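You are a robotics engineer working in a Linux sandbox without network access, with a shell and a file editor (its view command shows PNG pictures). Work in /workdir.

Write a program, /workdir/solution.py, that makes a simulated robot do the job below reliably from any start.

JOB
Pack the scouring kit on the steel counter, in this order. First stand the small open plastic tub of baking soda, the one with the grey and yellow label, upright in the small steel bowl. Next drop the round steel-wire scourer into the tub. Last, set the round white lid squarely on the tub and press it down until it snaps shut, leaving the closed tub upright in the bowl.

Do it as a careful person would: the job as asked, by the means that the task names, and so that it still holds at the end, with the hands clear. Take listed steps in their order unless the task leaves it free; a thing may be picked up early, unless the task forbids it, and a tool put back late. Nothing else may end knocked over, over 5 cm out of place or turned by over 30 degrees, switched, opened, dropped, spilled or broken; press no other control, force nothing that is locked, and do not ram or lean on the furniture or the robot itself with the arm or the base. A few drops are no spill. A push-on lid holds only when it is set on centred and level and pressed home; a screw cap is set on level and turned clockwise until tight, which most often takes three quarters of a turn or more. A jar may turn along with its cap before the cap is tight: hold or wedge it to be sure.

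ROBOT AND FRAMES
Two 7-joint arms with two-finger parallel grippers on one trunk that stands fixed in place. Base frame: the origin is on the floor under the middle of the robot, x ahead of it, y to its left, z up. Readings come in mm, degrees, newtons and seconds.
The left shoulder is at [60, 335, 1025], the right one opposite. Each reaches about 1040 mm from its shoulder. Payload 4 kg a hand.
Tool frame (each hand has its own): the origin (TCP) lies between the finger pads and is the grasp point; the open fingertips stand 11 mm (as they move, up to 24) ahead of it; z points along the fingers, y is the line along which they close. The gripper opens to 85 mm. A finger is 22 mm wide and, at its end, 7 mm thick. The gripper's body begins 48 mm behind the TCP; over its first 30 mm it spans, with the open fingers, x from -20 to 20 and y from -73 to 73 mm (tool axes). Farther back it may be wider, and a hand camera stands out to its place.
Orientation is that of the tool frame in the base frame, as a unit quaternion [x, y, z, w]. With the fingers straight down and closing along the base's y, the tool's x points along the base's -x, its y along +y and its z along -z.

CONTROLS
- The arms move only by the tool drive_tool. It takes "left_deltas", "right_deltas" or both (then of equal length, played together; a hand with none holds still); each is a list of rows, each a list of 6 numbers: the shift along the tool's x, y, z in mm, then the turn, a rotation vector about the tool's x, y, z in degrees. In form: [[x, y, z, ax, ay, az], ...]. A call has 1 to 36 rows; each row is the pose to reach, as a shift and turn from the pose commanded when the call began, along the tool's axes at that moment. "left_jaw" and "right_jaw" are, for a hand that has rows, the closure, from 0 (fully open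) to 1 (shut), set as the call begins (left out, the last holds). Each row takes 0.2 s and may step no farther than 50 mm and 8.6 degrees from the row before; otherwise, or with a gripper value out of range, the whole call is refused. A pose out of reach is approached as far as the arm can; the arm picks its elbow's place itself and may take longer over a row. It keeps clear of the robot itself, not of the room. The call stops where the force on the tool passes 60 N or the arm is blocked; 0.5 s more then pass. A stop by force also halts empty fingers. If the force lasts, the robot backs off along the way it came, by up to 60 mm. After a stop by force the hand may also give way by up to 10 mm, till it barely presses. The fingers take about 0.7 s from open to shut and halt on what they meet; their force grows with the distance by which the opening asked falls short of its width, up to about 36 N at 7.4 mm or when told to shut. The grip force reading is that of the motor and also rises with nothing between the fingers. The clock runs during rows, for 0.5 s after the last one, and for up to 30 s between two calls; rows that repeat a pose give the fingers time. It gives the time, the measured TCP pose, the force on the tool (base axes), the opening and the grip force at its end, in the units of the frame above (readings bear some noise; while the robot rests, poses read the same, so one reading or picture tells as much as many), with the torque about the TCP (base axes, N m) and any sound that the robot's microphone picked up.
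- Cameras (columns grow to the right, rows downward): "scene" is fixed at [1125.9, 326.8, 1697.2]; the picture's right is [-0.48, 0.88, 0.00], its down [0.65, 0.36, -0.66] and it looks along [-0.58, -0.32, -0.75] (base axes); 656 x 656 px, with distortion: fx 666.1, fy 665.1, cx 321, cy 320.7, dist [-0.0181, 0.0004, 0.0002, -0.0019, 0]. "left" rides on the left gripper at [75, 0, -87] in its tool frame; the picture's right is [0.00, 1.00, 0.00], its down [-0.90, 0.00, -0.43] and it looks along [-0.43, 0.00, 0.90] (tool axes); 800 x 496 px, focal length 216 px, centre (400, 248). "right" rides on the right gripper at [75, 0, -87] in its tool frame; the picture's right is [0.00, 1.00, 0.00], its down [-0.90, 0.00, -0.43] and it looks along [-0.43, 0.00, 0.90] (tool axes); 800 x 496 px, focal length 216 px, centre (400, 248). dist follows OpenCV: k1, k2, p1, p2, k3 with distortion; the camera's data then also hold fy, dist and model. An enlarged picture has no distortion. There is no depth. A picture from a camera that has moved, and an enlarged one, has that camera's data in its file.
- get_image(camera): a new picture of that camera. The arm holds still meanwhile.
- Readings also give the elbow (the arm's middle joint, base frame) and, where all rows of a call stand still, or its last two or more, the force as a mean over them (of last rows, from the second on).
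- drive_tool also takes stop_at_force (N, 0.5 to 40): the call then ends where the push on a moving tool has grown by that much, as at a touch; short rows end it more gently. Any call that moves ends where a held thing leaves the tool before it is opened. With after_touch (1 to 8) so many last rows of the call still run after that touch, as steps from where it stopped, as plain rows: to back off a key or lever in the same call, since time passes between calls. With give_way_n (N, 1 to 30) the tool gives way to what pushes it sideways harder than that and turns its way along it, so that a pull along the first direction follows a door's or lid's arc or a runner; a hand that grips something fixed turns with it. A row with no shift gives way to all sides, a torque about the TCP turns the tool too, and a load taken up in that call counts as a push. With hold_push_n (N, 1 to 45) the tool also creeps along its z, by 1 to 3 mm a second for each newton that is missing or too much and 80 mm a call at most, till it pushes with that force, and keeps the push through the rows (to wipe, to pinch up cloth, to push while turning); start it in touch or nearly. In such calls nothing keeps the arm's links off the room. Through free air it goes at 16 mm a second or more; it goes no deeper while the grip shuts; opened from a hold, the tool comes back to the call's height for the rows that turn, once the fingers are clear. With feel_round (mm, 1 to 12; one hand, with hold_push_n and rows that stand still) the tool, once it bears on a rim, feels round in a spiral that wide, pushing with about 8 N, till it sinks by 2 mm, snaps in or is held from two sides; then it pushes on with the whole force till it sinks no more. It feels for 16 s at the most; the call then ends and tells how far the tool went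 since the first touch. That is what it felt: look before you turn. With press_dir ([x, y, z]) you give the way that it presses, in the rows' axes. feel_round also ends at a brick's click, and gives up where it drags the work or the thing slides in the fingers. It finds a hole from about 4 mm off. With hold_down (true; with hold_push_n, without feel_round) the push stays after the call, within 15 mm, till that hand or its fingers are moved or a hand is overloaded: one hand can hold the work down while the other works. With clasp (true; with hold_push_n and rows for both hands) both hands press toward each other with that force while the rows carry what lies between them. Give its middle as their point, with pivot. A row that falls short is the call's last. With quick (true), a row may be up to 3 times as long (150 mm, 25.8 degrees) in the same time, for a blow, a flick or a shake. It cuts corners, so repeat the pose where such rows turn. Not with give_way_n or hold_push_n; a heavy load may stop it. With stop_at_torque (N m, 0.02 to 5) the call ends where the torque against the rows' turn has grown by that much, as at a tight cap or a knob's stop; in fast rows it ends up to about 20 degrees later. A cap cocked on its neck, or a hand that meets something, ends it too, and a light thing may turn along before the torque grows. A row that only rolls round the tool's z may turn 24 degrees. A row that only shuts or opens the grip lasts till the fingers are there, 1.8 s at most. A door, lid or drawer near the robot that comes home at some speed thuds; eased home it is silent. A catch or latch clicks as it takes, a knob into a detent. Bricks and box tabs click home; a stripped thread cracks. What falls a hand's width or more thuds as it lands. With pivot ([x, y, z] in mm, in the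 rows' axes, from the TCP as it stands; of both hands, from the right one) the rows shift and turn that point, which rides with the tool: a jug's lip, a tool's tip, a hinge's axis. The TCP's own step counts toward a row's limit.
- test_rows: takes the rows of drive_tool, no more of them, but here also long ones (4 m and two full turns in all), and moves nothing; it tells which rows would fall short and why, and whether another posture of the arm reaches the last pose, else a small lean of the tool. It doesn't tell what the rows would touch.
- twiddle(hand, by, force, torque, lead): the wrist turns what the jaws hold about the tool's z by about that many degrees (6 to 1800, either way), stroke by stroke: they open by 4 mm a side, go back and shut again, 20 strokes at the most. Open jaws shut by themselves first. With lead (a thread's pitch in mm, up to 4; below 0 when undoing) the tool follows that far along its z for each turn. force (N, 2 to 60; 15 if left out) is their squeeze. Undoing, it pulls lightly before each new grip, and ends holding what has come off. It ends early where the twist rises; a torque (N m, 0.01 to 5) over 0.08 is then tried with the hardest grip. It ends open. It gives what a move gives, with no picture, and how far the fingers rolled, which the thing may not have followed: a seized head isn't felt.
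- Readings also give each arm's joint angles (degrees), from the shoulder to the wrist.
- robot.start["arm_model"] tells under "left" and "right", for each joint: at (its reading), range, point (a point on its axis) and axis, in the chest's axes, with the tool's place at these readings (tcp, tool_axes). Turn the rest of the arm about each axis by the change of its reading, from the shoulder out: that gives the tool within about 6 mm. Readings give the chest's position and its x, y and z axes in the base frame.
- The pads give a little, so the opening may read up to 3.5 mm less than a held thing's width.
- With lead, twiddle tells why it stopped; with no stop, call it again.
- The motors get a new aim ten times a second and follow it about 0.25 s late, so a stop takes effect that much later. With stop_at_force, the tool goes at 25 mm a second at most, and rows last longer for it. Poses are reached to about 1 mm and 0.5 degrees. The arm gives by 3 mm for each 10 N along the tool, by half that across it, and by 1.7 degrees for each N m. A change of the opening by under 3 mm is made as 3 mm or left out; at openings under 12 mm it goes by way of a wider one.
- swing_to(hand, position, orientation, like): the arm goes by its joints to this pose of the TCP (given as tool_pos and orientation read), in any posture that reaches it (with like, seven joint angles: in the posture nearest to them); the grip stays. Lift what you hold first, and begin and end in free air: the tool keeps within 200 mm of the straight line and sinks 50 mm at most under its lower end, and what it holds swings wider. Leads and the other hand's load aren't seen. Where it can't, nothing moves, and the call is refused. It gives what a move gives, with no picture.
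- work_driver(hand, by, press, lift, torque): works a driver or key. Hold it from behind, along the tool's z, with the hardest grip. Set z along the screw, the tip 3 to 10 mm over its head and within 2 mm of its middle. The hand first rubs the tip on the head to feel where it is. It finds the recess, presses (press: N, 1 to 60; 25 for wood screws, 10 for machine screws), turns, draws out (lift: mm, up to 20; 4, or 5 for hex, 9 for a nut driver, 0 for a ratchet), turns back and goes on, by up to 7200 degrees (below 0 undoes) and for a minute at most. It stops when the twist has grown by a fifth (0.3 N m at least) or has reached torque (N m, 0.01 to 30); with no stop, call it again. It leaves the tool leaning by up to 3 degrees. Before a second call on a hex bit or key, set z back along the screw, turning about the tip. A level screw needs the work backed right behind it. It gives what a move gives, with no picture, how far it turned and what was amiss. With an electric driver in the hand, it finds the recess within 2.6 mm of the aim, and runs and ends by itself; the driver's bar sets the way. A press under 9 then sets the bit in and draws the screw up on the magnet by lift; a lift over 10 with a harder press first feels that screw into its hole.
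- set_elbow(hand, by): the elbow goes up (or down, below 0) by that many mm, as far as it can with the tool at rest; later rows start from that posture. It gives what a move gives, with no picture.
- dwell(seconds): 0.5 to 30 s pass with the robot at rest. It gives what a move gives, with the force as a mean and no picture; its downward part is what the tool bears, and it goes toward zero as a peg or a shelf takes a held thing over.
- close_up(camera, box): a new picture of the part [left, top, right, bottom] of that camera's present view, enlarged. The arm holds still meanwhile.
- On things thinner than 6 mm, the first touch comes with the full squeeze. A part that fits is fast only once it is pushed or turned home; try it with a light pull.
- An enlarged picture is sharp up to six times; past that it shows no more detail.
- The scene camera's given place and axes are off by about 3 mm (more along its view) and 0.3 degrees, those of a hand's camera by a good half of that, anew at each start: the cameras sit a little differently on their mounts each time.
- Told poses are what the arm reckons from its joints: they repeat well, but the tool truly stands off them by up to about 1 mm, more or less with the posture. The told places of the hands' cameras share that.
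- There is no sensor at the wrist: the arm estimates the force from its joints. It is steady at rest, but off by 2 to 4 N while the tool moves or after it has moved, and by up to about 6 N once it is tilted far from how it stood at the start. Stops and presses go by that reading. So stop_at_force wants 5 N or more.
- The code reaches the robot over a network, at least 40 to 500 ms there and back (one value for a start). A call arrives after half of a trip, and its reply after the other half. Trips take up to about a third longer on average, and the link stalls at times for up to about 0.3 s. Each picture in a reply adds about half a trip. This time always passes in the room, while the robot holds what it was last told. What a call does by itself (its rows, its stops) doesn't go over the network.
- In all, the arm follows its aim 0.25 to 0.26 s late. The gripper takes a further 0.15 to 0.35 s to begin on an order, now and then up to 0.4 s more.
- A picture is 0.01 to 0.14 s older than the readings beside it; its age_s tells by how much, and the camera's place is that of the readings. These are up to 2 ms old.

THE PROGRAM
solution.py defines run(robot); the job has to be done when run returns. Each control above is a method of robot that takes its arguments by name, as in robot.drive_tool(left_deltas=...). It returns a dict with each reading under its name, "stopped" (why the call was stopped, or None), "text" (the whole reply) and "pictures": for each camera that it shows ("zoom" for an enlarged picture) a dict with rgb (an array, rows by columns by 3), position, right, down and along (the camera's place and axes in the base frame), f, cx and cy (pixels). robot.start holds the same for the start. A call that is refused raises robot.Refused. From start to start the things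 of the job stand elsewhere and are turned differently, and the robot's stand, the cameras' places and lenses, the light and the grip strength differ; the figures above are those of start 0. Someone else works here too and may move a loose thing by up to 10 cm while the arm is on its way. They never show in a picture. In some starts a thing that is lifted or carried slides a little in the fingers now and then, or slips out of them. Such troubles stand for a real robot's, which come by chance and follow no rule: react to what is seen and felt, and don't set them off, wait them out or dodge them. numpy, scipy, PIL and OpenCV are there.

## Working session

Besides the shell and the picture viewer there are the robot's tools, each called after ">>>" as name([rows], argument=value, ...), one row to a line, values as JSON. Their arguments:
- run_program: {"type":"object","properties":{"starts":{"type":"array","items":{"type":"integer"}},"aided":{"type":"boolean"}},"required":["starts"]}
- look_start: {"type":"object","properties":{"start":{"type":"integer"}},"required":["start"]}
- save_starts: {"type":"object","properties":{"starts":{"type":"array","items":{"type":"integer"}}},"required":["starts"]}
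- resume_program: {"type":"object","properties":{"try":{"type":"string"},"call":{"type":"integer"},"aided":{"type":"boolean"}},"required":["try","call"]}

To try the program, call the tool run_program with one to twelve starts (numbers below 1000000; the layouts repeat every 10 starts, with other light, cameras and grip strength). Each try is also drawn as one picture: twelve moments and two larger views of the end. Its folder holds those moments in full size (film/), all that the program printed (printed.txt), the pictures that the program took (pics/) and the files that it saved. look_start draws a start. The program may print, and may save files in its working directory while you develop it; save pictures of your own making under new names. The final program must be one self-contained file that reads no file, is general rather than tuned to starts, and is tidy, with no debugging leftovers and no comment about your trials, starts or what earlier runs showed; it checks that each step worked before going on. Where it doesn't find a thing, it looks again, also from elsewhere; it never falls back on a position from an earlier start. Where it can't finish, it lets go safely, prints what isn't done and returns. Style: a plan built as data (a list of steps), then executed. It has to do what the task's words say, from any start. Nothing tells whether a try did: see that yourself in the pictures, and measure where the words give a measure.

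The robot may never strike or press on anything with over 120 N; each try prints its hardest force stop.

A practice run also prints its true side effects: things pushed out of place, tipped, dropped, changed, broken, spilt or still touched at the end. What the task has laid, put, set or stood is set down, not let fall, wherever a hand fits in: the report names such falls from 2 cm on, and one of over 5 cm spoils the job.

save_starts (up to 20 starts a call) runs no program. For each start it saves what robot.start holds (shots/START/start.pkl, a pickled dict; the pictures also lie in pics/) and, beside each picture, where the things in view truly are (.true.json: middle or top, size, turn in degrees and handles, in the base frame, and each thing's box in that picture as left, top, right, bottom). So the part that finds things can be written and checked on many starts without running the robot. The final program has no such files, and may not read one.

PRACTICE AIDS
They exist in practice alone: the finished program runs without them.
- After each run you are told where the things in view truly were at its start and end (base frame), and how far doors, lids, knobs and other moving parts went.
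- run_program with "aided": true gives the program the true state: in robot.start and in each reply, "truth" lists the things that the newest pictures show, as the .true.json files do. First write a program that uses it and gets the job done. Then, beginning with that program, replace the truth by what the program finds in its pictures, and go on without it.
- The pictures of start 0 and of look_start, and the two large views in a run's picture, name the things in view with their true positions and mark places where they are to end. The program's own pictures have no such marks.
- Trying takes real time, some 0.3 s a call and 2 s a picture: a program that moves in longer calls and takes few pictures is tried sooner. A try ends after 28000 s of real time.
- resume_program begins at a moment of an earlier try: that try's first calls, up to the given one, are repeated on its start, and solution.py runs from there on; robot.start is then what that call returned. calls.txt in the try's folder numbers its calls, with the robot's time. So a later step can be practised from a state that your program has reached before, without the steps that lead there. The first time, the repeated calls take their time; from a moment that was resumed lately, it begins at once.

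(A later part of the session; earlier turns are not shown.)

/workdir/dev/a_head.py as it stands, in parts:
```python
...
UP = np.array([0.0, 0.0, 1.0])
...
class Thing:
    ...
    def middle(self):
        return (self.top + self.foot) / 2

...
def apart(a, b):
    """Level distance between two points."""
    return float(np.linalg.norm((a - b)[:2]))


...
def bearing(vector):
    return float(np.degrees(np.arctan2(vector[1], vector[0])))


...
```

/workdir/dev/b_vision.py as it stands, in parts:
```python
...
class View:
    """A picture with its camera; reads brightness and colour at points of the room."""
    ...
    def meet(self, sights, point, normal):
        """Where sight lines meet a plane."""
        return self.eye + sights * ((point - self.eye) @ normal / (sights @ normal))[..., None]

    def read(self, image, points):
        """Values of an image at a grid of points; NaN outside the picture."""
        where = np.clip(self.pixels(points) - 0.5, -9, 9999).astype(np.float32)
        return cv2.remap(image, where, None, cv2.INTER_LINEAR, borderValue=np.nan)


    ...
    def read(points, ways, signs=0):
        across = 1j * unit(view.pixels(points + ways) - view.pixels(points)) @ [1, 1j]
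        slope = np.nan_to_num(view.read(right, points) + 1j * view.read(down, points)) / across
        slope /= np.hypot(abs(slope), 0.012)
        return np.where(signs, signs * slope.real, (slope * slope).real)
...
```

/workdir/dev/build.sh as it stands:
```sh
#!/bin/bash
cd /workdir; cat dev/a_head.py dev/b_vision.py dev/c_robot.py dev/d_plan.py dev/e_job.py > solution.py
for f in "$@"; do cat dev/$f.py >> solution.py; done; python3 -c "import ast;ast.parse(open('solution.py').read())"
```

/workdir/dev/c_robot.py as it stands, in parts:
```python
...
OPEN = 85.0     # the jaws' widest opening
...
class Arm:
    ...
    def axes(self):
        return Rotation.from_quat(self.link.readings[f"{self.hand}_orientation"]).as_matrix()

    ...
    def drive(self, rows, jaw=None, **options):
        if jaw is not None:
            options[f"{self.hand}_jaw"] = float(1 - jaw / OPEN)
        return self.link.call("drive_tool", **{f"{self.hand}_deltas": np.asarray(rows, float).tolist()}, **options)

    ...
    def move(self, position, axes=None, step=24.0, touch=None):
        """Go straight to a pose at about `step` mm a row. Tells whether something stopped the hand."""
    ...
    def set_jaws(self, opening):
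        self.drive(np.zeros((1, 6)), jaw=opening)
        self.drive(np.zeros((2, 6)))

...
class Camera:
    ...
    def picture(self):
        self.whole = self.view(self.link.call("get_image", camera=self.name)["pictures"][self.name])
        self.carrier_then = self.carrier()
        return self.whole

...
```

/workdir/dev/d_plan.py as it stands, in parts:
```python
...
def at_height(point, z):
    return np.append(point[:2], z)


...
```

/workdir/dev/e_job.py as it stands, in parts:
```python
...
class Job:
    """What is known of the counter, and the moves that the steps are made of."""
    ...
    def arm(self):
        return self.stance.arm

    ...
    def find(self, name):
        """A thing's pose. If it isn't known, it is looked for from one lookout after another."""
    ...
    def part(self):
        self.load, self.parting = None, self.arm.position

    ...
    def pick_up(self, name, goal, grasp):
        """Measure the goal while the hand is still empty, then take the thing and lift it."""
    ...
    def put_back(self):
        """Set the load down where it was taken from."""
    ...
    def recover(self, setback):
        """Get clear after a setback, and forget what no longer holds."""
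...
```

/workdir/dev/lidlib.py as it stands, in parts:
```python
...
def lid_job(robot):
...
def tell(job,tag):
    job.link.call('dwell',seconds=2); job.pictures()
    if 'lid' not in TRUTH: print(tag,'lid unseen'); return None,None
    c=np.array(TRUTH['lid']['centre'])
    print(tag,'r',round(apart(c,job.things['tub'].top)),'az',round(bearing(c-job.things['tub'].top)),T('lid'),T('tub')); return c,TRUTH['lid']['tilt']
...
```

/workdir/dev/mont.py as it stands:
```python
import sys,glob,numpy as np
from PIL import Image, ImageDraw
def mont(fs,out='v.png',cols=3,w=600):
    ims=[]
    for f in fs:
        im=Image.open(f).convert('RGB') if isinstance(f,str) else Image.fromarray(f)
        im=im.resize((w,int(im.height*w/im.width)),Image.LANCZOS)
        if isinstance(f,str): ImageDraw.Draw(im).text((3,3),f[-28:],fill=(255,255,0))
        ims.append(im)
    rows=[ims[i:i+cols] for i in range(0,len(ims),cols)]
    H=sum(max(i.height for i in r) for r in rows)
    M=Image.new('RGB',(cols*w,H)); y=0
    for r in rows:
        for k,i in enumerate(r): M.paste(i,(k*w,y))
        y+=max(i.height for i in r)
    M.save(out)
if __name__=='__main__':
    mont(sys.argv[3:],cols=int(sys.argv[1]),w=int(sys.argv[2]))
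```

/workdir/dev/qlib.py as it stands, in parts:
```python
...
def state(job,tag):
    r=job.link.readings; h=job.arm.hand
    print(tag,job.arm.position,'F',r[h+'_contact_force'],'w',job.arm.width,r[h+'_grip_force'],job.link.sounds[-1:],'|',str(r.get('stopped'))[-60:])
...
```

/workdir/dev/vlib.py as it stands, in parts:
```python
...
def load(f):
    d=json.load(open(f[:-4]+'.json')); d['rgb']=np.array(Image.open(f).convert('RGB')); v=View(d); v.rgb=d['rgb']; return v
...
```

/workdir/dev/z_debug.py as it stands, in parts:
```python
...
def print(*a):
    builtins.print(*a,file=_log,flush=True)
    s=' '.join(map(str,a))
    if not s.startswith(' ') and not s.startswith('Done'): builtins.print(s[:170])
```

View /workdir/runs/099_start119/film.png

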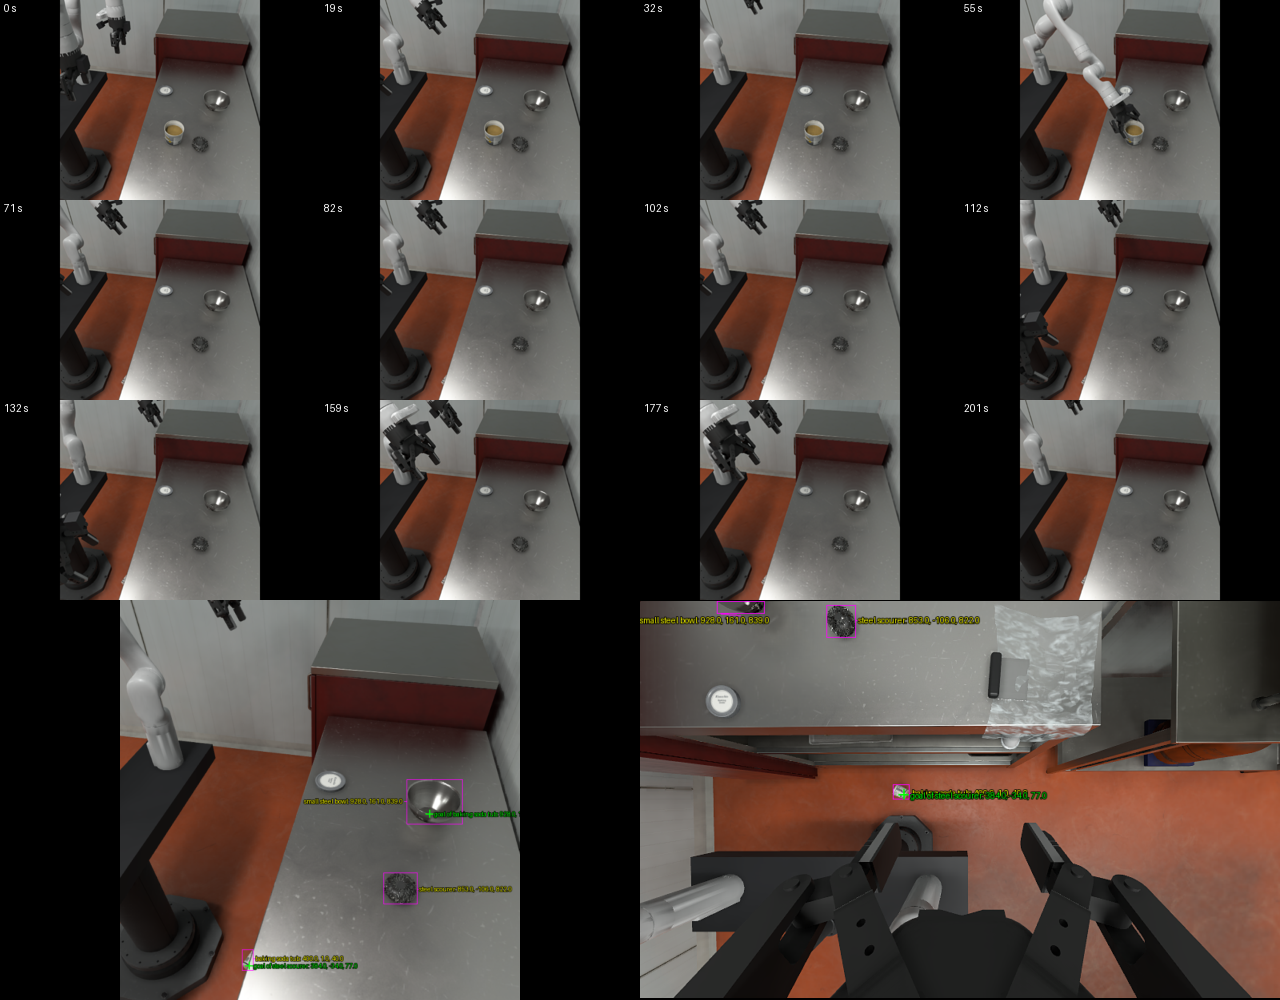

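```bash
cd /workdir; for s in 098_start107 098_start108 098_start109 098_start111; do echo $s $(ls runs/$s/pics | grep png | sed -n '17,24p' | tr '\n' ' '); done; python3 dev/mont.py 3 500 runs/099_start119/pics/034_zoom.png runs/099_start119/pics/040_zoom.png runs/099_start119/pics/047_scene.png
```

```text
098_start107 034_zoom.png 041_zoom.png 044_zoom.png 048_zoom.png 051_zoom.png 053_zoom.png 058_left.png 059_right.png
098_start108 034_zoom.png 040_zoom.png 043_zoom.png 048_left.png 049_right.png 050_scene.png 051_zoom.png 052_zoom.png
098_start109 035_zoom.png 041_zoom.png 047_left.png 048_right.png 049_scene.png 050_zoom.png 051_zoom.png 052_zoom.png
098_start111 037_zoom.png 043_zoom.png 045_zoom.png 051_left.png 052_right.png 053_scene.png 054_zoom.png 055_zoom.png
```

View /workdir/v.png

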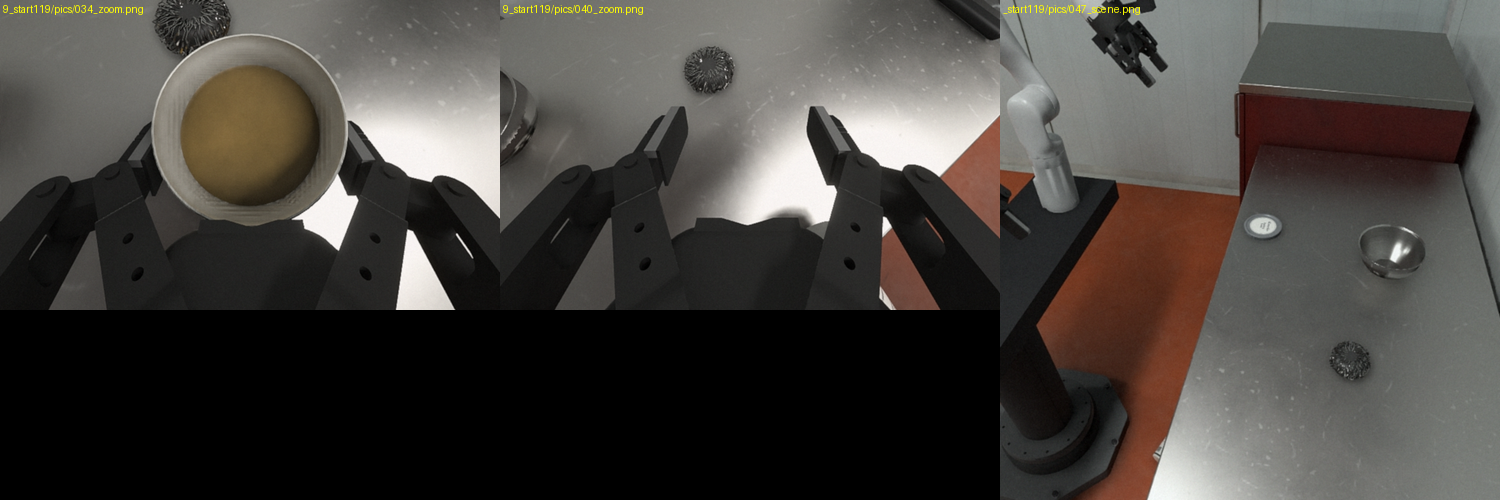

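```bash
cd /workdir; awk '{printf "%s:%s:%s ", $1,$2,substr($4,1,2)}' runs/099_start115/calls.txt | cut -c1300-5000; echo; ls runs/099_start115/pics | grep png | sed 's/.png//' | tail -n +36 | tr '\n' ' '
```

```text
6:dr 114:196.7:dr 115:203.0:dr 116:203.2:cl 117:206.4:dr 118:206.6:cl 119:207.8:dr 120:213.9:dr 121:214.2:cl 122:216.3:dr 123:216.6:cl 124:220.7:dr 125:222.8:dr 126:223.9:dr 127:226.8:dr 128:227.1:cl 129:228.4:dr 130:228.7:cl 131:231.3:dr 132:240.2:sw 133:243.2:sw 134:243.5:ge 135:243.8:ge 136:244.2:ge 137:244.7:cl 138:248.3:sw 139:251.3:sw 140:251.6:te 141:252.7:dr 142:253.8:dr 143:260.2:dr 144:260.4:cl 145:263.6:dr 146:263.8:cl 147:265.2:dr 148:271.2:dr 149:271.4:cl 150:273.4:dr 151:273.6:cl 152:277.5:dr 153:278.9:dr 154:280.1:dr 155:283.0:dr 156:283.2:cl 157:285.9:dr 158:286.1:cl 159:287.9:dr 160:289.0:dr 161:289.4:te 162:292.6:dr 163:292.8:cl 164:294.8:dr 165:295.0:cl 166:297.4:dr 167:297.6:cl 168:299.6:dr 169:303.2:sw 170:306.3:sw 171:306.6:ge 172:306.9:ge 173:307.3:ge 174:307.8:cl 175:308.4:cl 176:309.0:cl 177:309.6:cl 178:310.2:cl 179:310.9:cl 180:311.5:cl 181:312.1:cl 182:312.7:cl 183:313.2:cl 184:313.8:cl 185:314.4:cl 186:315.0:cl 187:315.4:cl 188:315.8:cl 189:316.7:cl 190:320.2:sw 191:323.3:sw 192:323.5:te 193:324.4:dr 194:325.6:dr 195:331.1:dr 196:332.1:dr 197:332.3:cl 198:334.0:dr 199:340.0:dr 200:340.2:cl 201:343.2:dr 202:344.7:dr 203:345.8:dr 204:349.4:dr 205:350.3:dr 206:351.7:dr 207:352.9:dr 208:355.6:dr 209:363.1:dr 210:371.0:dr 211:372.4:dr 212:373.5:dr 213:377.9:dr 214:380.0:dr 215:381.6:dr 216:387.5:sw 217:390.6:sw 218:390.8:ge 219:391.2:ge 220:391.6:ge 221:392.1:cl 222:392.6:cl 223:393.1:cl 224:393.6:cl 225:394.1:cl 226:394.7:cl 227:395.2:cl 228:395.7:cl 229:396.3:cl 230:396.9:cl 231:397.4:cl 232:397.9:cl 233:398.5:cl 234:398.8:cl 235:399.2:cl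 236:400.1:cl 237:400.6:cl 238:401.0:cl 239:401.5:cl 240:402.0:cl 241:402.6:cl 242:403.1:cl 243:403.7:cl 244:404.3:cl 245:404.8:cl 246:408.2:sw 247:411.2:sw 248:411.5:te 249:413.2:dr 250:414.4:dr 251:420.3:dr 252:421.2:dr 253:421.5:cl 254:423.1:dr 255:429.2:dr 256:429.4:cl 257:432.2:dr 258:433.8:dr 259:434.9:dr 260:438.5:dr 261:439.4:dr 262:441.0:dr 263:442.1:dr 264:444.9:dr 265:452.2:dr 266:460.2:dr 267:461.5:dr 268:462.7:dr 269:467.0:dr 270:469.1:dr 271:470.7:dr 272:477.7:sw 273:480.8:sw 274:481.0:ge 275:481.4:ge 276:481.7:ge 277:482.2:cl 278:485.7:sw 279:488.7:sw 280:488.9:te 281:490.9:dr 282:492.1:dr 283:498.0:dr 284:498.2:cl 285:501.7:dr 286:501.9:cl 287:503.0:dr 288:509.1:dr 289:509.3:cl 290:511.4:dr 291:511.7:cl 292:515.8:dr 293:517.1:dr 294:518.3:dr 295:519.6:dr 296:520.8:dr 297:522.3:dr 298:523.9:dr 299:525.0:dr 300:527.9:dr 301:528.2:cl 302:531.7:dr 303:531.9:cl 304:534.5:dr 305:534.7:cl 306:535.1:cl 307:537.5:dr 308:539.0:dr 309:540.1:dr 310:542.3:dr 311:543.8:dr 312:544.7:dr 313:545.9:dr 314:547.6:dr 315:553.2:sw 316:553.4:te 317:558.6:dr 318:558.8:cl 319:560.9:dr 320:562.0:dr 321:563.8:dr 322:566.3:dr 323:568.3:dr 324:569.8:dr 325:571.7:dr 326:571.9:cl 327:573.1:dr 328:573.3:cl 329:575.0:dr 330:578.2:sw 

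116_zoom 119_zoom 126_zoom 131_left 132_right 133_scene 134_zoom 142_zoom 144_zoom 148_zoom 150_zoom 156_zoom 158_zoom 163_left 164_right 165_scene 166_zoom 174_zoom 176_zoom 179_zoom 181_zoom 187_zoom 189_zoom 195_zoom 197_zoom 199_zoom 203_left 204_right 205_scene 206_zoom 207_zoom 208_zoom 209_zoom 210_zoom 211_zoom 212_zoom 213_zoom 214_zoom 215_zoom 216_zoom 217_zoom 218_zoom 219_zoom 220_zoom 221_zoom 230_zoom 233_zoom 254_left 255_right 256_scene 257_zoom 258_zoom 259_zoom 260_zoom 261_zoom 262_zoom 263_zoom 264_zoom 265_zoom 266_zoom 267_zoom 268_zoom 269_zoom 270_zoom 271_zoom 272_zoom 273_zoom 274_zoom 275_zoom 276_zoom 277_zoom 278_zoom 279_zoom 280_zoom 281_zoom 290_zoom 293_zoom 313_left 314_right 315_scene 316_zoom 323_zoom 325_zoom 329_zoom 331_zoom 341_zoom 343_zoom 345_zoom 346_zoom 359_zoom 368_zoom 370_zoom 
```

View /workdir/runs/099_start115/film.png

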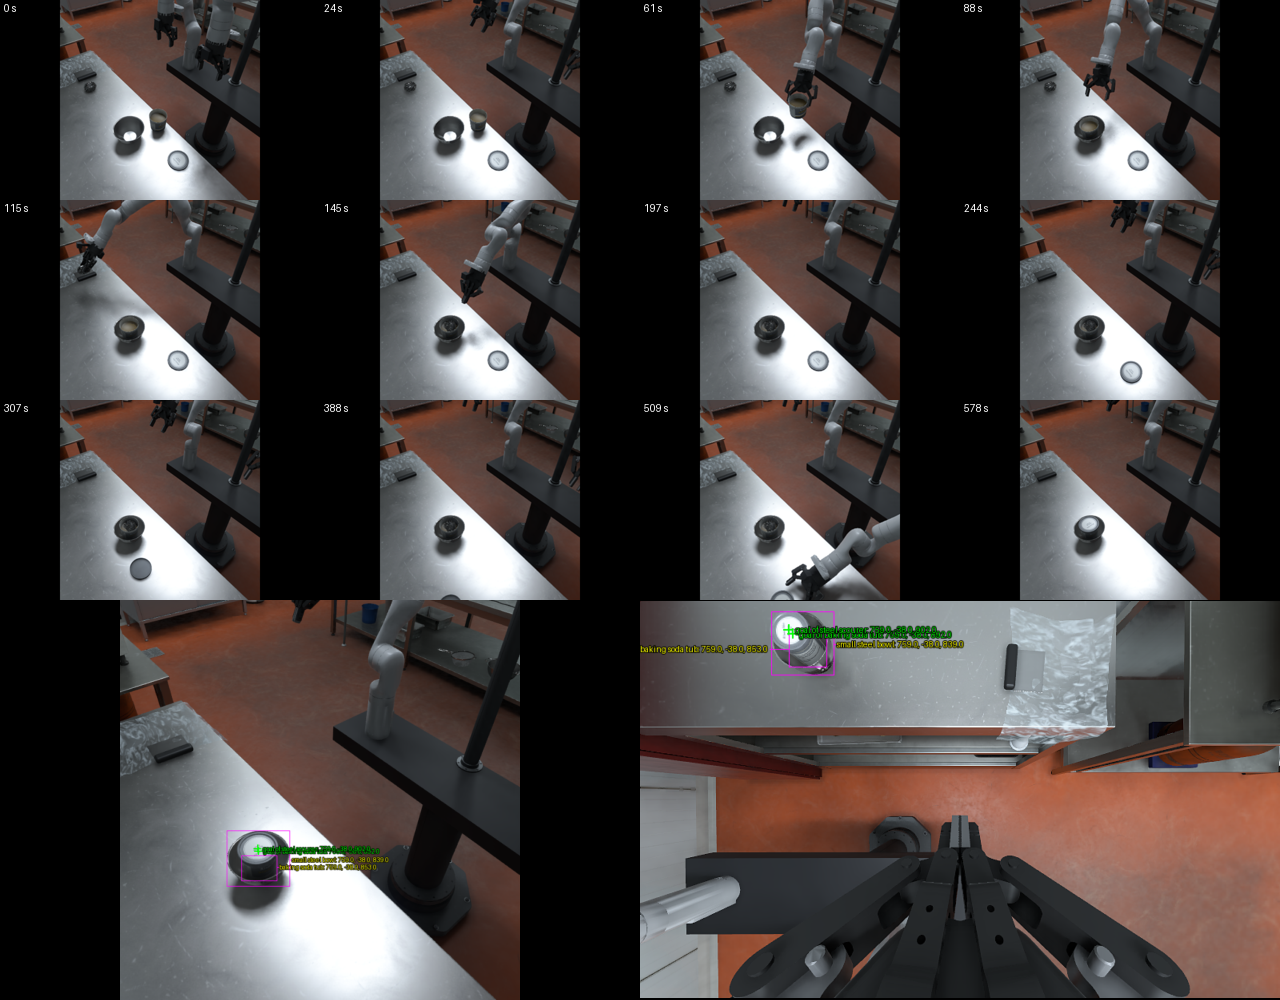

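```bash
cd /workdir/runs/099_start115/pics; ls | grep png | sed -n '30,38p' | tr '\n' ' '; python3 ../../../dev/mont.py 5 310 119_zoom.png 126_zoom.png 150_zoom.png 156_zoom.png 158_zoom.png 181_zoom.png 187_zoom.png 189_zoom.png 195_zoom.png 233_zoom.png 293_zoom.png 331_zoom.png 341_zoom.png 343_zoom.png 345_zoom.png 346_zoom.png 359_zoom.png 368_zoom.png; mv v.png /workdir/v.png
```

```text
094_zoom.png 095_zoom.png 103_zoom.png 104_zoom.png 110_zoom.png 113_zoom.png 116_zoom.png 119_zoom.png 126_zoom.png 
```

View /workdir/v.png

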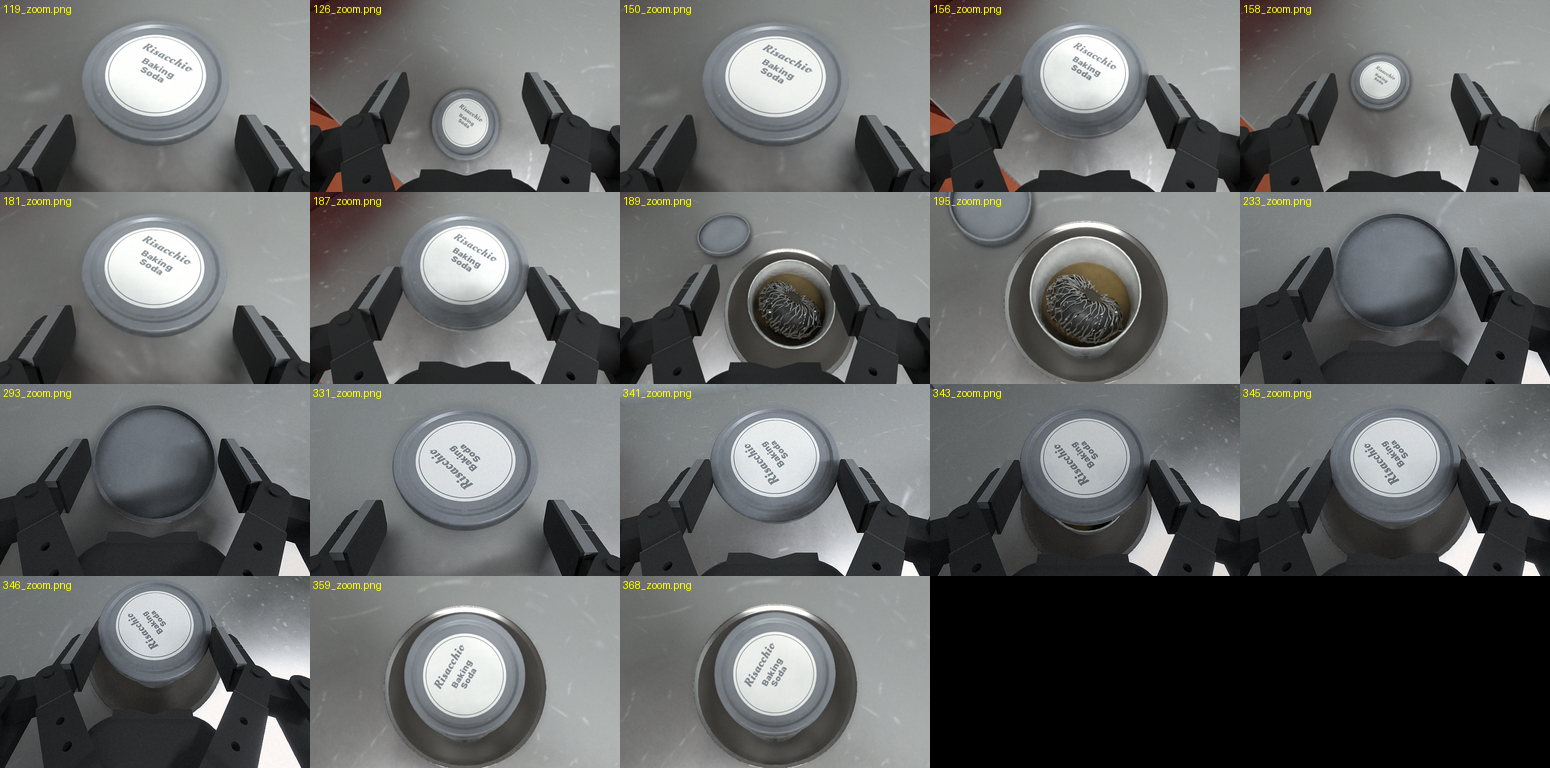

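```bash
cd /workdir; printf 'def run(robot):\n    r = robot.get_image(camera="scene")\n    print([(t["name"], t["centre"], t.get("tilt")) for t in r.get("truth") or [] if "lid" in t["name"] or "cap" in t["name"]])\n' > solution.py
```

```text
(no output)
```

>>> resume_program(try="099_start115", call=169, aided=true)

```text
start 115: the program ran to its end; ended at 304 s after 1 calls; force stops 0; side effects: tub/cap was dropped, not set down; picture: runs/100_start115/film.png
truly, at the start (base frame, mm): baking soda tub middle [620.0, 0.0, 847.0], turned -171.0 degrees; small steel bowl middle [763.0, -36.0, 839.0], turned -91.0 degrees; steel scourer middle [762.0, -475.0, 822.0], turned 82.0 degrees; lid middle [668.0, 200.0, 809.0], turned -90.0 degrees
truly, at the end (base frame, mm): baking soda tub middle [758.0, -38.0, 853.0], turned -171.0 degrees; small steel bowl middle [758.0, -38.0, 839.0], turned -91.0 degrees; steel scourer middle [757.0, -39.0, 865.0]
[]
```

>>> resume_program(try="099_start115", call=216, aided=true)

```text
start 115: the program ran to its end; ended at 388 s after 1 calls; force stops 0; side effects: tub/cap was dropped, not set down; picture: runs/101_start115/film.png
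truly, at the start (base frame, mm): baking soda tub middle [620.0, 0.0, 847.0], turned -171.0 degrees; small steel bowl middle [763.0, -36.0, 839.0], turned -91.0 degrees; steel scourer middle [762.0, -475.0, 822.0], turned 82.0 degrees; lid middle [668.0, 200.0, 809.0], turned -90.0 degrees
truly, at the end (base frame, mm): baking soda tub middle [758.0, -38.0, 853.0], turned -171.0 degrees; small steel bowl middle [758.0, -38.0, 839.0], turned -91.0 degrees; steel scourer middle [757.0, -39.0, 865.0]
[]
```

>>> resume_program(try="099_start115", call=329, aided=true)

```text
start 115: the program ran to its end; ended at 576 s after 1 calls; force stops 0; side effects: tub/cap was dropped, not set down; picture: runs/102_start115/film.png
truly, at the start (base frame, mm): baking soda tub middle [620.0, 0.0, 847.0], turned -171.0 degrees; small steel bowl middle [763.0, -36.0, 839.0], turned -91.0 degrees; steel scourer middle [762.0, -475.0, 822.0], turned 82.0 degrees; lid middle [668.0, 200.0, 809.0], turned -90.0 degrees
truly, at the end (base frame, mm): baking soda tub middle [758.0, -38.0, 853.0], turned -171.0 degrees; small steel bowl middle [758.0, -38.0, 839.0], turned -91.0 degrees; steel scourer middle [756.0, -39.0, 851.0]; lid middle [820.0, 142.0, 809.0], turned -51.0 degrees
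[('lid', [820.0, 142.0, 809.0], 0)]
```

>>> resume_program(try="099_start115", call=112, aided=true)

```text
start 115: the program ran to its end; ended at 195 s after 1 calls; force stops 0; side effects: none; picture: runs/103_start115/film.png
truly, at the start (base frame, mm): baking soda tub middle [620.0, 0.0, 847.0], turned -171.0 degrees; small steel bowl middle [763.0, -36.0, 839.0], turned -91.0 degrees; steel scourer middle [762.0, -475.0, 822.0], turned 82.0 degrees; lid middle [668.0, 200.0, 809.0], turned -90.0 degrees
truly, at the end (base frame, mm): baking soda tub middle [758.0, -38.0, 853.0], turned -171.0 degrees; small steel bowl middle [758.0, -38.0, 839.0], turned -91.0 degrees; steel scourer middle [757.0, -39.0, 865.0]
[]
```

>>> resume_program(try="099_start115", call=133, aided=true)

```text
start 115: the program ran to its end; ended at 244 s after 1 calls; force stops 0; side effects: tub/cap is still touched; picture: runs/104_start115/film.png
truly, at the start (base frame, mm): baking soda tub middle [620.0, 0.0, 847.0], turned -171.0 degrees; small steel bowl middle [763.0, -36.0, 839.0], turned -91.0 degrees; steel scourer middle [762.0, -475.0, 822.0], turned 82.0 degrees; lid middle [668.0, 200.0, 809.0], turned -90.0 degrees
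truly, at the end (base frame, mm): baking soda tub middle [758.0, -38.0, 853.0], turned -171.0 degrees; small steel bowl middle [758.0, -38.0, 839.0], turned -91.0 degrees; steel scourer middle [757.0, -39.0, 865.0]; lid middle [419.0, -280.0, 1139.0], turned -122.0 degrees
[('lid', [419.0, -280.0, 1139.0], 22)]
```

```bash
cd /workdir; sed -n '88,112p' runs/099_start115/calls.txt | tr '\n' ';'
```

```text
88 151.5 s drive_tool;89 151.8 s close_up;90 154.9 s drive_tool;91 155.1 s close_up;92 156.6 s drive_tool;93 162.7 s drive_tool;94 162.9 s close_up;95 165.1 s drive_tool;96 165.3 s close_up;97 169.4 s drive_tool;98 170.8 s drive_tool;99 171.9 s drive_tool;100 173.8 s drive_tool;101 175.5 s drive_tool;102 175.8 s close_up;103 177.8 s drive_tool;104 182.7 s swing_to;105 185.8 s swing_to;106 186.0 s get_image;107 186.3 s get_image;108 186.7 s get_image;109 187.3 s close_up;110 190.9 s swing_to;111 194.0 s swing_to;112 194.2 s test_rows;
```

```bash
cd /workdir/dev
cat > q19.py <<'E'
def run(robot):
    job=lid_job(robot); job.stance=job.route.taking
    H={'right53':100,'left54':146,'right55':156,'right57':190}
    key=job.arm.hand+str(min(STATES,key=lambda s:apart(job.source.top,np.array([*STATES[s][4],0]))))
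    job.arm.move(at_height(job.arm.position,804+17+H[key]),step=8.)
    job.cameras['scene'].picture(); print('from',H[key],T('lid'),job.arm.width)
    job.arm.drive(np.zeros((3,6)),jaw=OPEN); job.part(); tell(job,'fell'); print(job.link.sounds)
E
./build.sh z_debug qlib lidlib q19
```

```text
(no output)
```

>>> resume_program(try="049_start53", call=109, aided=true)

```text
start 53: the program ran to its end; ended at 172 s after 11 calls; force stops 0; side effects: none; picture: runs/105_start53/film.png
truly, at the start (base frame, mm): baking soda tub middle [654.0, -219.0, 847.0], turned -14.0 degrees; small steel bowl middle [810.0, 90.0, 839.0], turned -25.0 degrees; steel scourer middle [670.0, -90.0, 822.0], turned 31.0 degrees; lid middle [513.0, 200.0, 809.0], turned -90.0 degrees
truly, at the end (base frame, mm): baking soda tub middle [804.0, 92.0, 853.0], turned 7.0 degrees; small steel bowl middle [804.0, 92.0, 839.0], turned -25.0 degrees; steel scourer middle [802.0, 91.0, 850.0]; lid middle [522.0, 206.0, 809.0], turned -90.0 degrees
from 100 ([518.0, 203.0, 909.0], 0) 85.3
fell r 304 az 158 ([522.0, 206.0, 809.0], 0) ([804.0, 92.0, 853.0], 1)
['thud']
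```

>>> resume_program(try="049_start54", call=108, aided=true)

```text
start 54: the program ran to its end; ended at 188 s after 11 calls; force stops 0; side effects: none; picture: runs/106_start54/film.png
truly, at the start (base frame, mm): baking soda tub middle [693.0, 85.0, 847.0], turned -143.0 degrees; small steel bowl middle [865.0, 295.0, 839.0], turned -118.0 degrees; steel scourer middle [824.0, -186.0, 822.0], turned -128.0 degrees; lid middle [685.0, 250.0, 809.0], turned -90.0 degrees
truly, at the end (base frame, mm): baking soda tub middle [859.0, 296.0, 853.0], turned -141.0 degrees; small steel bowl middle [859.0, 296.0, 839.0], turned -118.0 degrees; steel scourer middle [859.0, 297.0, 870.0]; lid middle [705.0, 239.0, 809.0], turned -91.0 degrees
from 146 ([691.0, 247.0, 955.0], 0) 84.3
fell r 164 az -160 ([705.0, 239.0, 809.0], 0) ([859.0, 296.0, 853.0], 1)
['thud']
```

>>> resume_program(try="049_start55", call=109, aided=true)

```text
start 55: the program ran to its end; ended at 218 s after 11 calls; force stops 0; side effects: none; picture: runs/107_start55/film.png
truly, at the start (base frame, mm): baking soda tub middle [620.0, 0.0, 847.0], turned -171.0 degrees; small steel bowl middle [763.0, -36.0, 839.0], turned -91.0 degrees; steel scourer middle [762.0, -475.0, 822.0], turned 82.0 degrees
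truly, at the end (base frame, mm): baking soda tub middle [759.0, -35.0, 853.0], turned -174.0 degrees; small steel bowl middle [759.0, -35.0, 839.0], turned -93.0 degrees; steel scourer middle [759.0, -35.0, 855.0]; lid middle [681.0, 210.0, 809.0], turned -90.0 degrees
from 156 ([672.0, 204.0, 964.0], 0) 84.7
fell r 257 az 108 ([681.0, 210.0, 809.0], 0) ([759.0, -35.0, 853.0], 1)
[]
```

>>> resume_program(try="049_start57", call=134, aided=true)

```text
start 57: the program ran to its end; ended at 271 s after 11 calls; force stops 0; side effects: none; picture: runs/108_start57/film.png
truly, at the start (base frame, mm): baking soda tub middle [827.0, -165.0, 847.0], turned 49.0 degrees; small steel bowl middle [798.0, 170.0, 839.0], turned -80.0 degrees; steel scourer middle [741.0, -327.0, 822.0], turned -34.0 degrees; lid middle [624.0, 300.0, 809.0], turned -90.0 degrees
truly, at the end (base frame, mm): baking soda tub middle [793.0, 172.0, 853.0], turned 70.0 degrees; small steel bowl middle [793.0, 172.0, 839.0], turned -79.0 degrees; steel scourer middle [792.0, 172.0, 864.0]; lid middle [638.0, 323.0, 809.0], turned -90.0 degrees
from 190 ([627.0, 305.0, 998.0], 0) 85.1
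fell r 216 az 136 ([638.0, 323.0, 809.0], 0) ([793.0, 172.0, 853.0], 0)
[]
```

```bash
cd /workdir
python3 - <<'E'
import sys,glob,json,numpy as np
from PIL import Image
ns={}; exec(open('/workdir/dev/a_head.py').read()+open('/workdir/dev/b_vision.py').read(),ns); globals().update(ns)
np.set_printoptions(precision=0,suppress=True)
for n in (119,150,181,230,233,290,293,325,331):
    f=f'runs/099_start115/pics/{n}_zoom'; p=json.load(open(f+'.json')); p['rgb']=np.array(Image.open(f+'.png').convert('RGB')); v=View(p)
    sight=v.axes[2]+v.axes[0]*(v.size[0]/2-v.middle[0])/v.focal[0]+v.axes[1]*(v.size[1]/2-v.middle[1])/v.focal[1]
    print(n,'eye',v.eye,'looks at',v.meet(sight,np.array([0,0,813.]),UP),'az',round(bearing(v.axes[0])+90))
E
cd runs/099_start115/pics; python3 ../../../dev/mont.py 2 700 203_left.png 254_left.png 313_left.png 255_right.png; mv v.png /workdir/v.png
```

```text
119 eye [595. 151. 929.] looks at [652. 190. 813.] az 34
150 eye [596. 153. 929.] looks at [654. 191. 813.] az 34
181 eye [653. 171. 929.] looks at [710. 208. 813.] az 34
230 eye [ 700.  152. 1076.] looks at [807. 135. 813.] az -12
233 eye [758. 139. 943.] looks at [796. 134. 813.] az -11
290 eye [ 819.  251. 1076.] looks at [926. 233. 813.] az -11
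293 eye [877. 239. 943.] looks at [914. 234. 813.] az -11
325 eye [ 781.  267. 1078.] looks at [883. 248. 813.] az -11
331 eye [804. 260. 930.] looks at [873. 249. 813.] az -11
```

View /workdir/v.png

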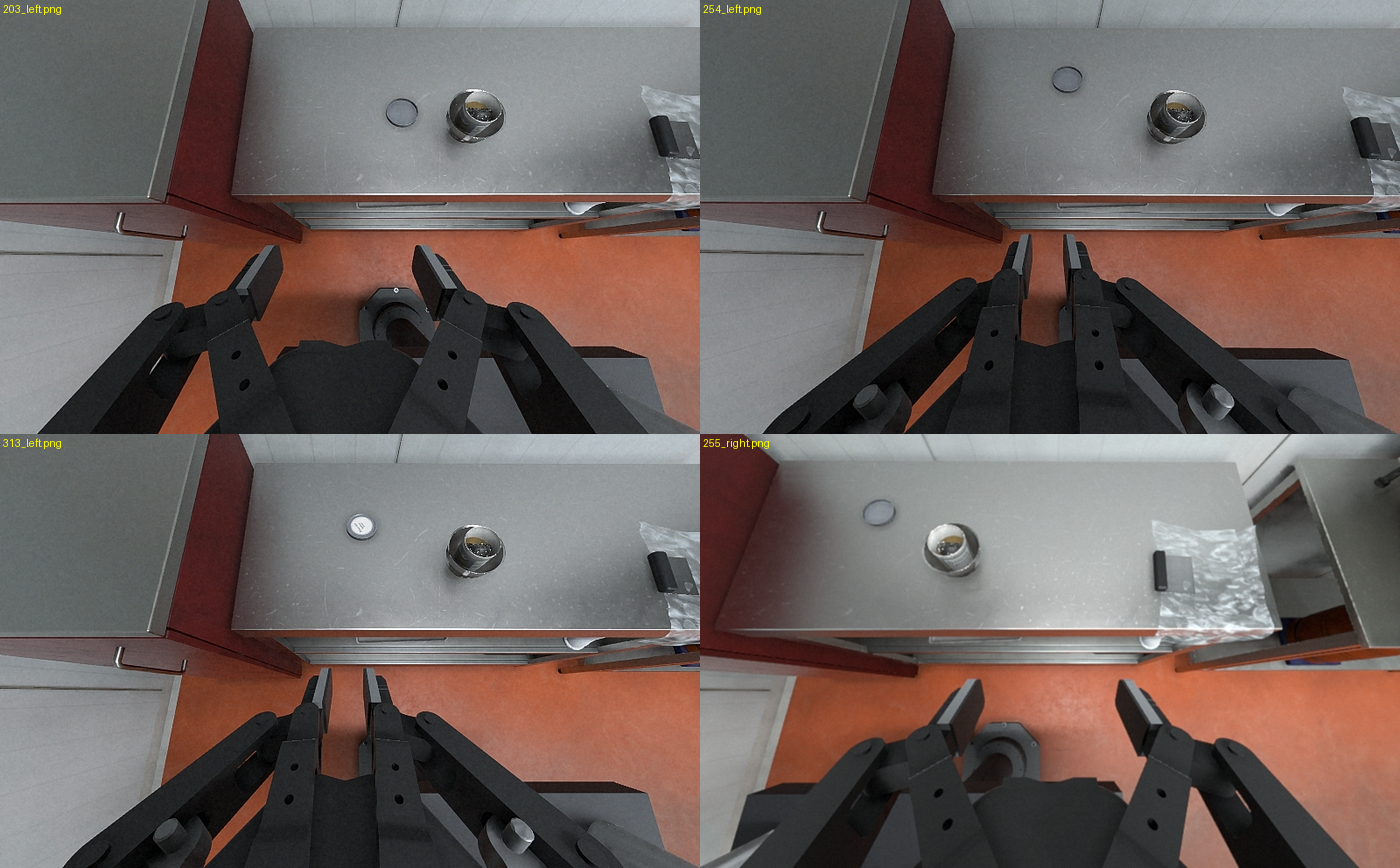

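```bash
cd /workdir; python3 - <<'E'
from PIL import Image
import glob
ims=[Image.open(f'runs/{n}_start115/film.png').crop((0,600,1280,1000)).resize((960,300)) for n in (100,101,102,103)]
M=Image.new('RGB',(1920,600))
for i,im in enumerate(ims): M.paste(im,(960*(i%2),300*(i//2)))
M.save('v.png')
E
ls runs/100_start115/film runs/102_start115/film; tail -3 runs/100_start115/calls.txt
```

```text
runs/100_start115/film:
00_0s.png
01_24s.png
02_40s.png
03_69s.png
04_88s.png
05_107s.png
06_130s.png
07_155s.png
08_186s.png
09_240s.png
10_286s.png
11_304s.png

runs/102_start115/film:
00_382s.png
01_403s.png
02_430s.png
03_430s.png
04_453s.png
05_479s.png
06_504s.png
07_532s.png
08_561s.png
09_561s.png
10_575s.png
11_576s.png
168 299.6 s drive_tool
169 303.2 s swing_to
170 303.5 s get_image
```

View /workdir/v.png

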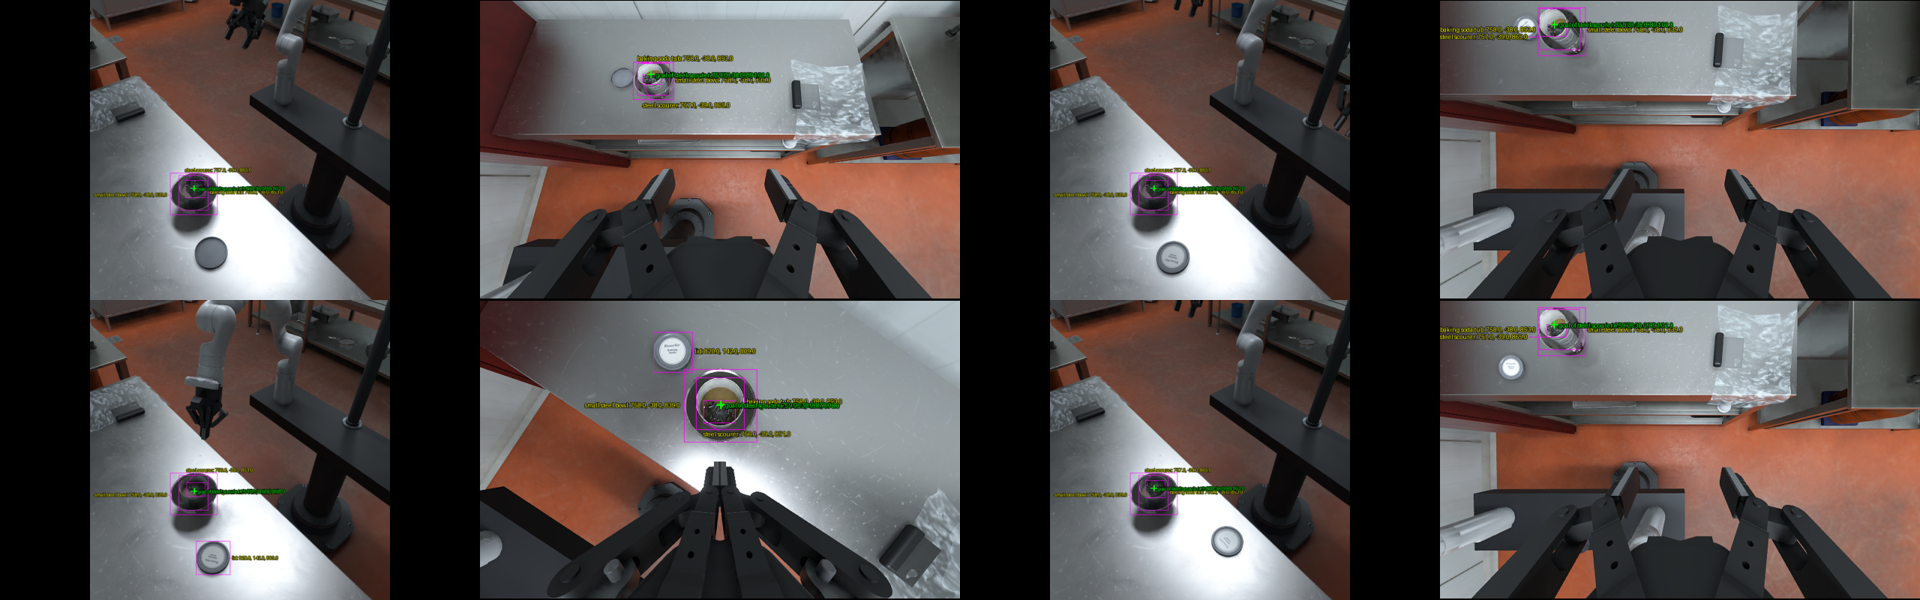

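```bash
cd /workdir/dev
cat > q20.py <<'E'
def run(robot):
    job=lid_job(robot); job.put_back(); job.find('lid'); job.pick_up('lid','tub',Job.grasp_lid)
    job.cameras['scene'].picture(); print('from',T('lid'),job.arm.width)
    if job.arm.hand=='left' or job.source.top[0]<600:
        job.arm.drive(np.zeros((3,6)),jaw=OPEN)
    else:
        print('shake'); z=job.arm.axes.T@UP
        for k in range(4):
            job.arm.drive([[*(z*d),0,0,0] for d in (40,40,-60,-60,40,40,-60,-60,0,0)],quick=True); state(job,'shaken')
            if not job.arm.grips_firmly: break
        else: job.arm.set_jaws(0); state(job,'squeezed')
    job.part(); tell(job,'fell'); print(job.link.sounds)
E
./build.sh z_debug qlib lidlib q20
```

```text
(no output)
```

>>> resume_program(try="049_start53", call=109, aided=true)

```text
start 53: the program ran to its end; ended at 232 s after 44 calls; force stops 0; side effects: none; picture: runs/109_start53/film.png
truly, at the start (base frame, mm): baking soda tub middle [654.0, -219.0, 847.0], turned -14.0 degrees; small steel bowl middle [810.0, 90.0, 839.0], turned -25.0 degrees; steel scourer middle [670.0, -90.0, 822.0], turned 31.0 degrees; lid middle [513.0, 200.0, 809.0], turned -90.0 degrees
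truly, at the end (base frame, mm): baking soda tub middle [804.0, 92.0, 853.0], turned 7.0 degrees; small steel bowl middle [804.0, 92.0, 839.0], turned -25.0 degrees; steel scourer middle [802.0, 91.0, 850.0]; lid middle [516.0, 197.0, 809.0], turned -90.0 degrees
from ([523.0, 207.0, 956.0], 0) 85.3
fell r 306 az 160 ([516.0, 197.0, 809.0], 0) ([804.0, 92.0, 853.0], 1)
[]
```

>>> resume_program(try="049_start55", call=109, aided=true)

```text
start 55: the program ran to its end; ended at 308 s after 50 calls; force stops 0; side effects: tub/cap is still touched; picture: runs/110_start55/film.png
truly, at the start (base frame, mm): baking soda tub middle [620.0, 0.0, 847.0], turned -171.0 degrees; small steel bowl middle [763.0, -36.0, 839.0], turned -91.0 degrees; steel scourer middle [762.0, -475.0, 822.0], turned 82.0 degrees
truly, at the end (base frame, mm): baking soda tub middle [759.0, -35.0, 853.0], turned -174.0 degrees; small steel bowl middle [759.0, -35.0, 839.0], turned -93.0 degrees; steel scourer middle [759.0, -35.0, 855.0]; lid middle [679.0, 208.0, 956.0], turned -89.0 degrees
from ([679.0, 208.0, 956.0], 0) 84.7
shake
shaken [658.9 192.9 967.7] F [1.3, 1.0, -1.8] w 84.5 33.5 [] | None
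shaken [658.6 193.1 968.8] F [1.6, 2.6, -2.2] w 84.5 34.1 [] | None
shaken [659.4 192.7 969.2] F [3.3, 1.1, -1.4] w 84.5 33.5 [] | None
shaken [659.  192.8 967.8] F [2.2, 1.8, 0.0] w 84.5 33.6 [] | None
squeezed [658.8 192.9 968.9] F [1.6, 1.7, -0.4] w 84.5 33.5 [] | None
fell r 258 az 108 ([679.0, 208.0, 956.0], 0) ([759.0, -35.0, 853.0], 1)
[]
```

```bash
cd /workdir/dev
cat > q21.py <<'E'
def run(robot):
    job=lid_job(robot); job.stance=job.route.taking
    s=min(STATES,key=lambda s:apart(job.source.top,np.array([*STATES[s][4],0])))
    if s==53:
        for k in range(4):
            job.arm.drive(np.zeros((3,6)),jaw=OPEN); job.part(); tell(job,'fell')
            if k<3:
                for _ in range(3):
                    try: job.find('lid'); job.pick_up('lid','tub',Job.grasp_lid); break
                    except Setback as e: print(job.recover(e))
    else:
        job.arm.move(at_height(job.arm.position,804+17+{54:230,55:300}[s]),step=8.)
        job.arm.drive(np.zeros((3,6)),jaw=OPEN); job.part(); tell(job,'fell')
E
./build.sh z_debug qlib lidlib q21
```

```text
(no output)
```

>>> resume_program(try="049_start53", call=109, aided=true)

```text
start 53: the program ran to its end; ended at 325 s after 108 calls; force stops 0; side effects: tub/cap was dropped, not set down; picture: runs/111_start53/film.png
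truly, at the start (base frame, mm): baking soda tub middle [654.0, -219.0, 847.0], turned -14.0 degrees; small steel bowl middle [810.0, 90.0, 839.0], turned -25.0 degrees; steel scourer middle [670.0, -90.0, 822.0], turned 31.0 degrees; lid middle [513.0, 200.0, 809.0], turned -90.0 degrees
truly, at the end (base frame, mm): baking soda tub middle [804.0, 92.0, 853.0], turned 7.0 degrees; small steel bowl middle [804.0, 92.0, 839.0], turned -25.0 degrees; steel scourer middle [802.0, 91.0, 850.0]; lid middle [516.0, 195.0, 809.0], turned -90.0 degrees
fell r 313 az 160 ([509.0, 197.0, 809.0], 0) ([804.0, 92.0, 853.0], 1)
fell r 304 az 159 ([521.0, 203.0, 809.0], 0) ([804.0, 92.0, 853.0], 1)
fell r 305 az 159 ([519.0, 200.0, 809.0], 0) ([804.0, 92.0, 853.0], 1)
fell r 306 az 160 ([516.0, 195.0, 809.0], 0) ([804.0, 92.0, 853.0], 1)
```

>>> resume_program(try="049_start54", call=108, aided=true)

```text
start 54: the program ran to its end; ended at 190 s after 10 calls; force stops 0; side effects: none; picture: runs/112_start54/film.png
truly, at the start (base frame, mm): baking soda tub middle [693.0, 85.0, 847.0], turned -143.0 degrees; small steel bowl middle [865.0, 295.0, 839.0], turned -118.0 degrees; steel scourer middle [824.0, -186.0, 822.0], turned -128.0 degrees; lid middle [685.0, 250.0, 809.0], turned -90.0 degrees
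truly, at the end (base frame, mm): baking soda tub middle [859.0, 296.0, 853.0], turned -141.0 degrees; small steel bowl middle [859.0, 296.0, 839.0], turned -118.0 degrees; steel scourer middle [859.0, 297.0, 870.0]; lid middle [698.0, 242.0, 809.0], turned -91.0 degrees
fell r 170 az -161 ([698.0, 242.0, 809.0], 0) ([859.0, 296.0, 853.0], 1)
```

>>> resume_program(try="049_start55", call=109, aided=true)

```text
start 55: the program ran to its end; ended at 221 s after 10 calls; force stops 0; side effects: none; picture: runs/113_start55/film.png
truly, at the start (base frame, mm): baking soda tub middle [620.0, 0.0, 847.0], turned -171.0 degrees; small steel bowl middle [763.0, -36.0, 839.0], turned -91.0 degrees; steel scourer middle [762.0, -475.0, 822.0], turned 82.0 degrees
truly, at the end (base frame, mm): baking soda tub middle [759.0, -35.0, 853.0], turned -174.0 degrees; small steel bowl middle [759.0, -35.0, 839.0], turned -93.0 degrees; steel scourer middle [759.0, -35.0, 855.0]; lid middle [671.0, 202.0, 809.0], turned -91.0 degrees
fell r 253 az 110 ([671.0, 202.0, 809.0], 0) ([759.0, -35.0, 853.0], 1)
```

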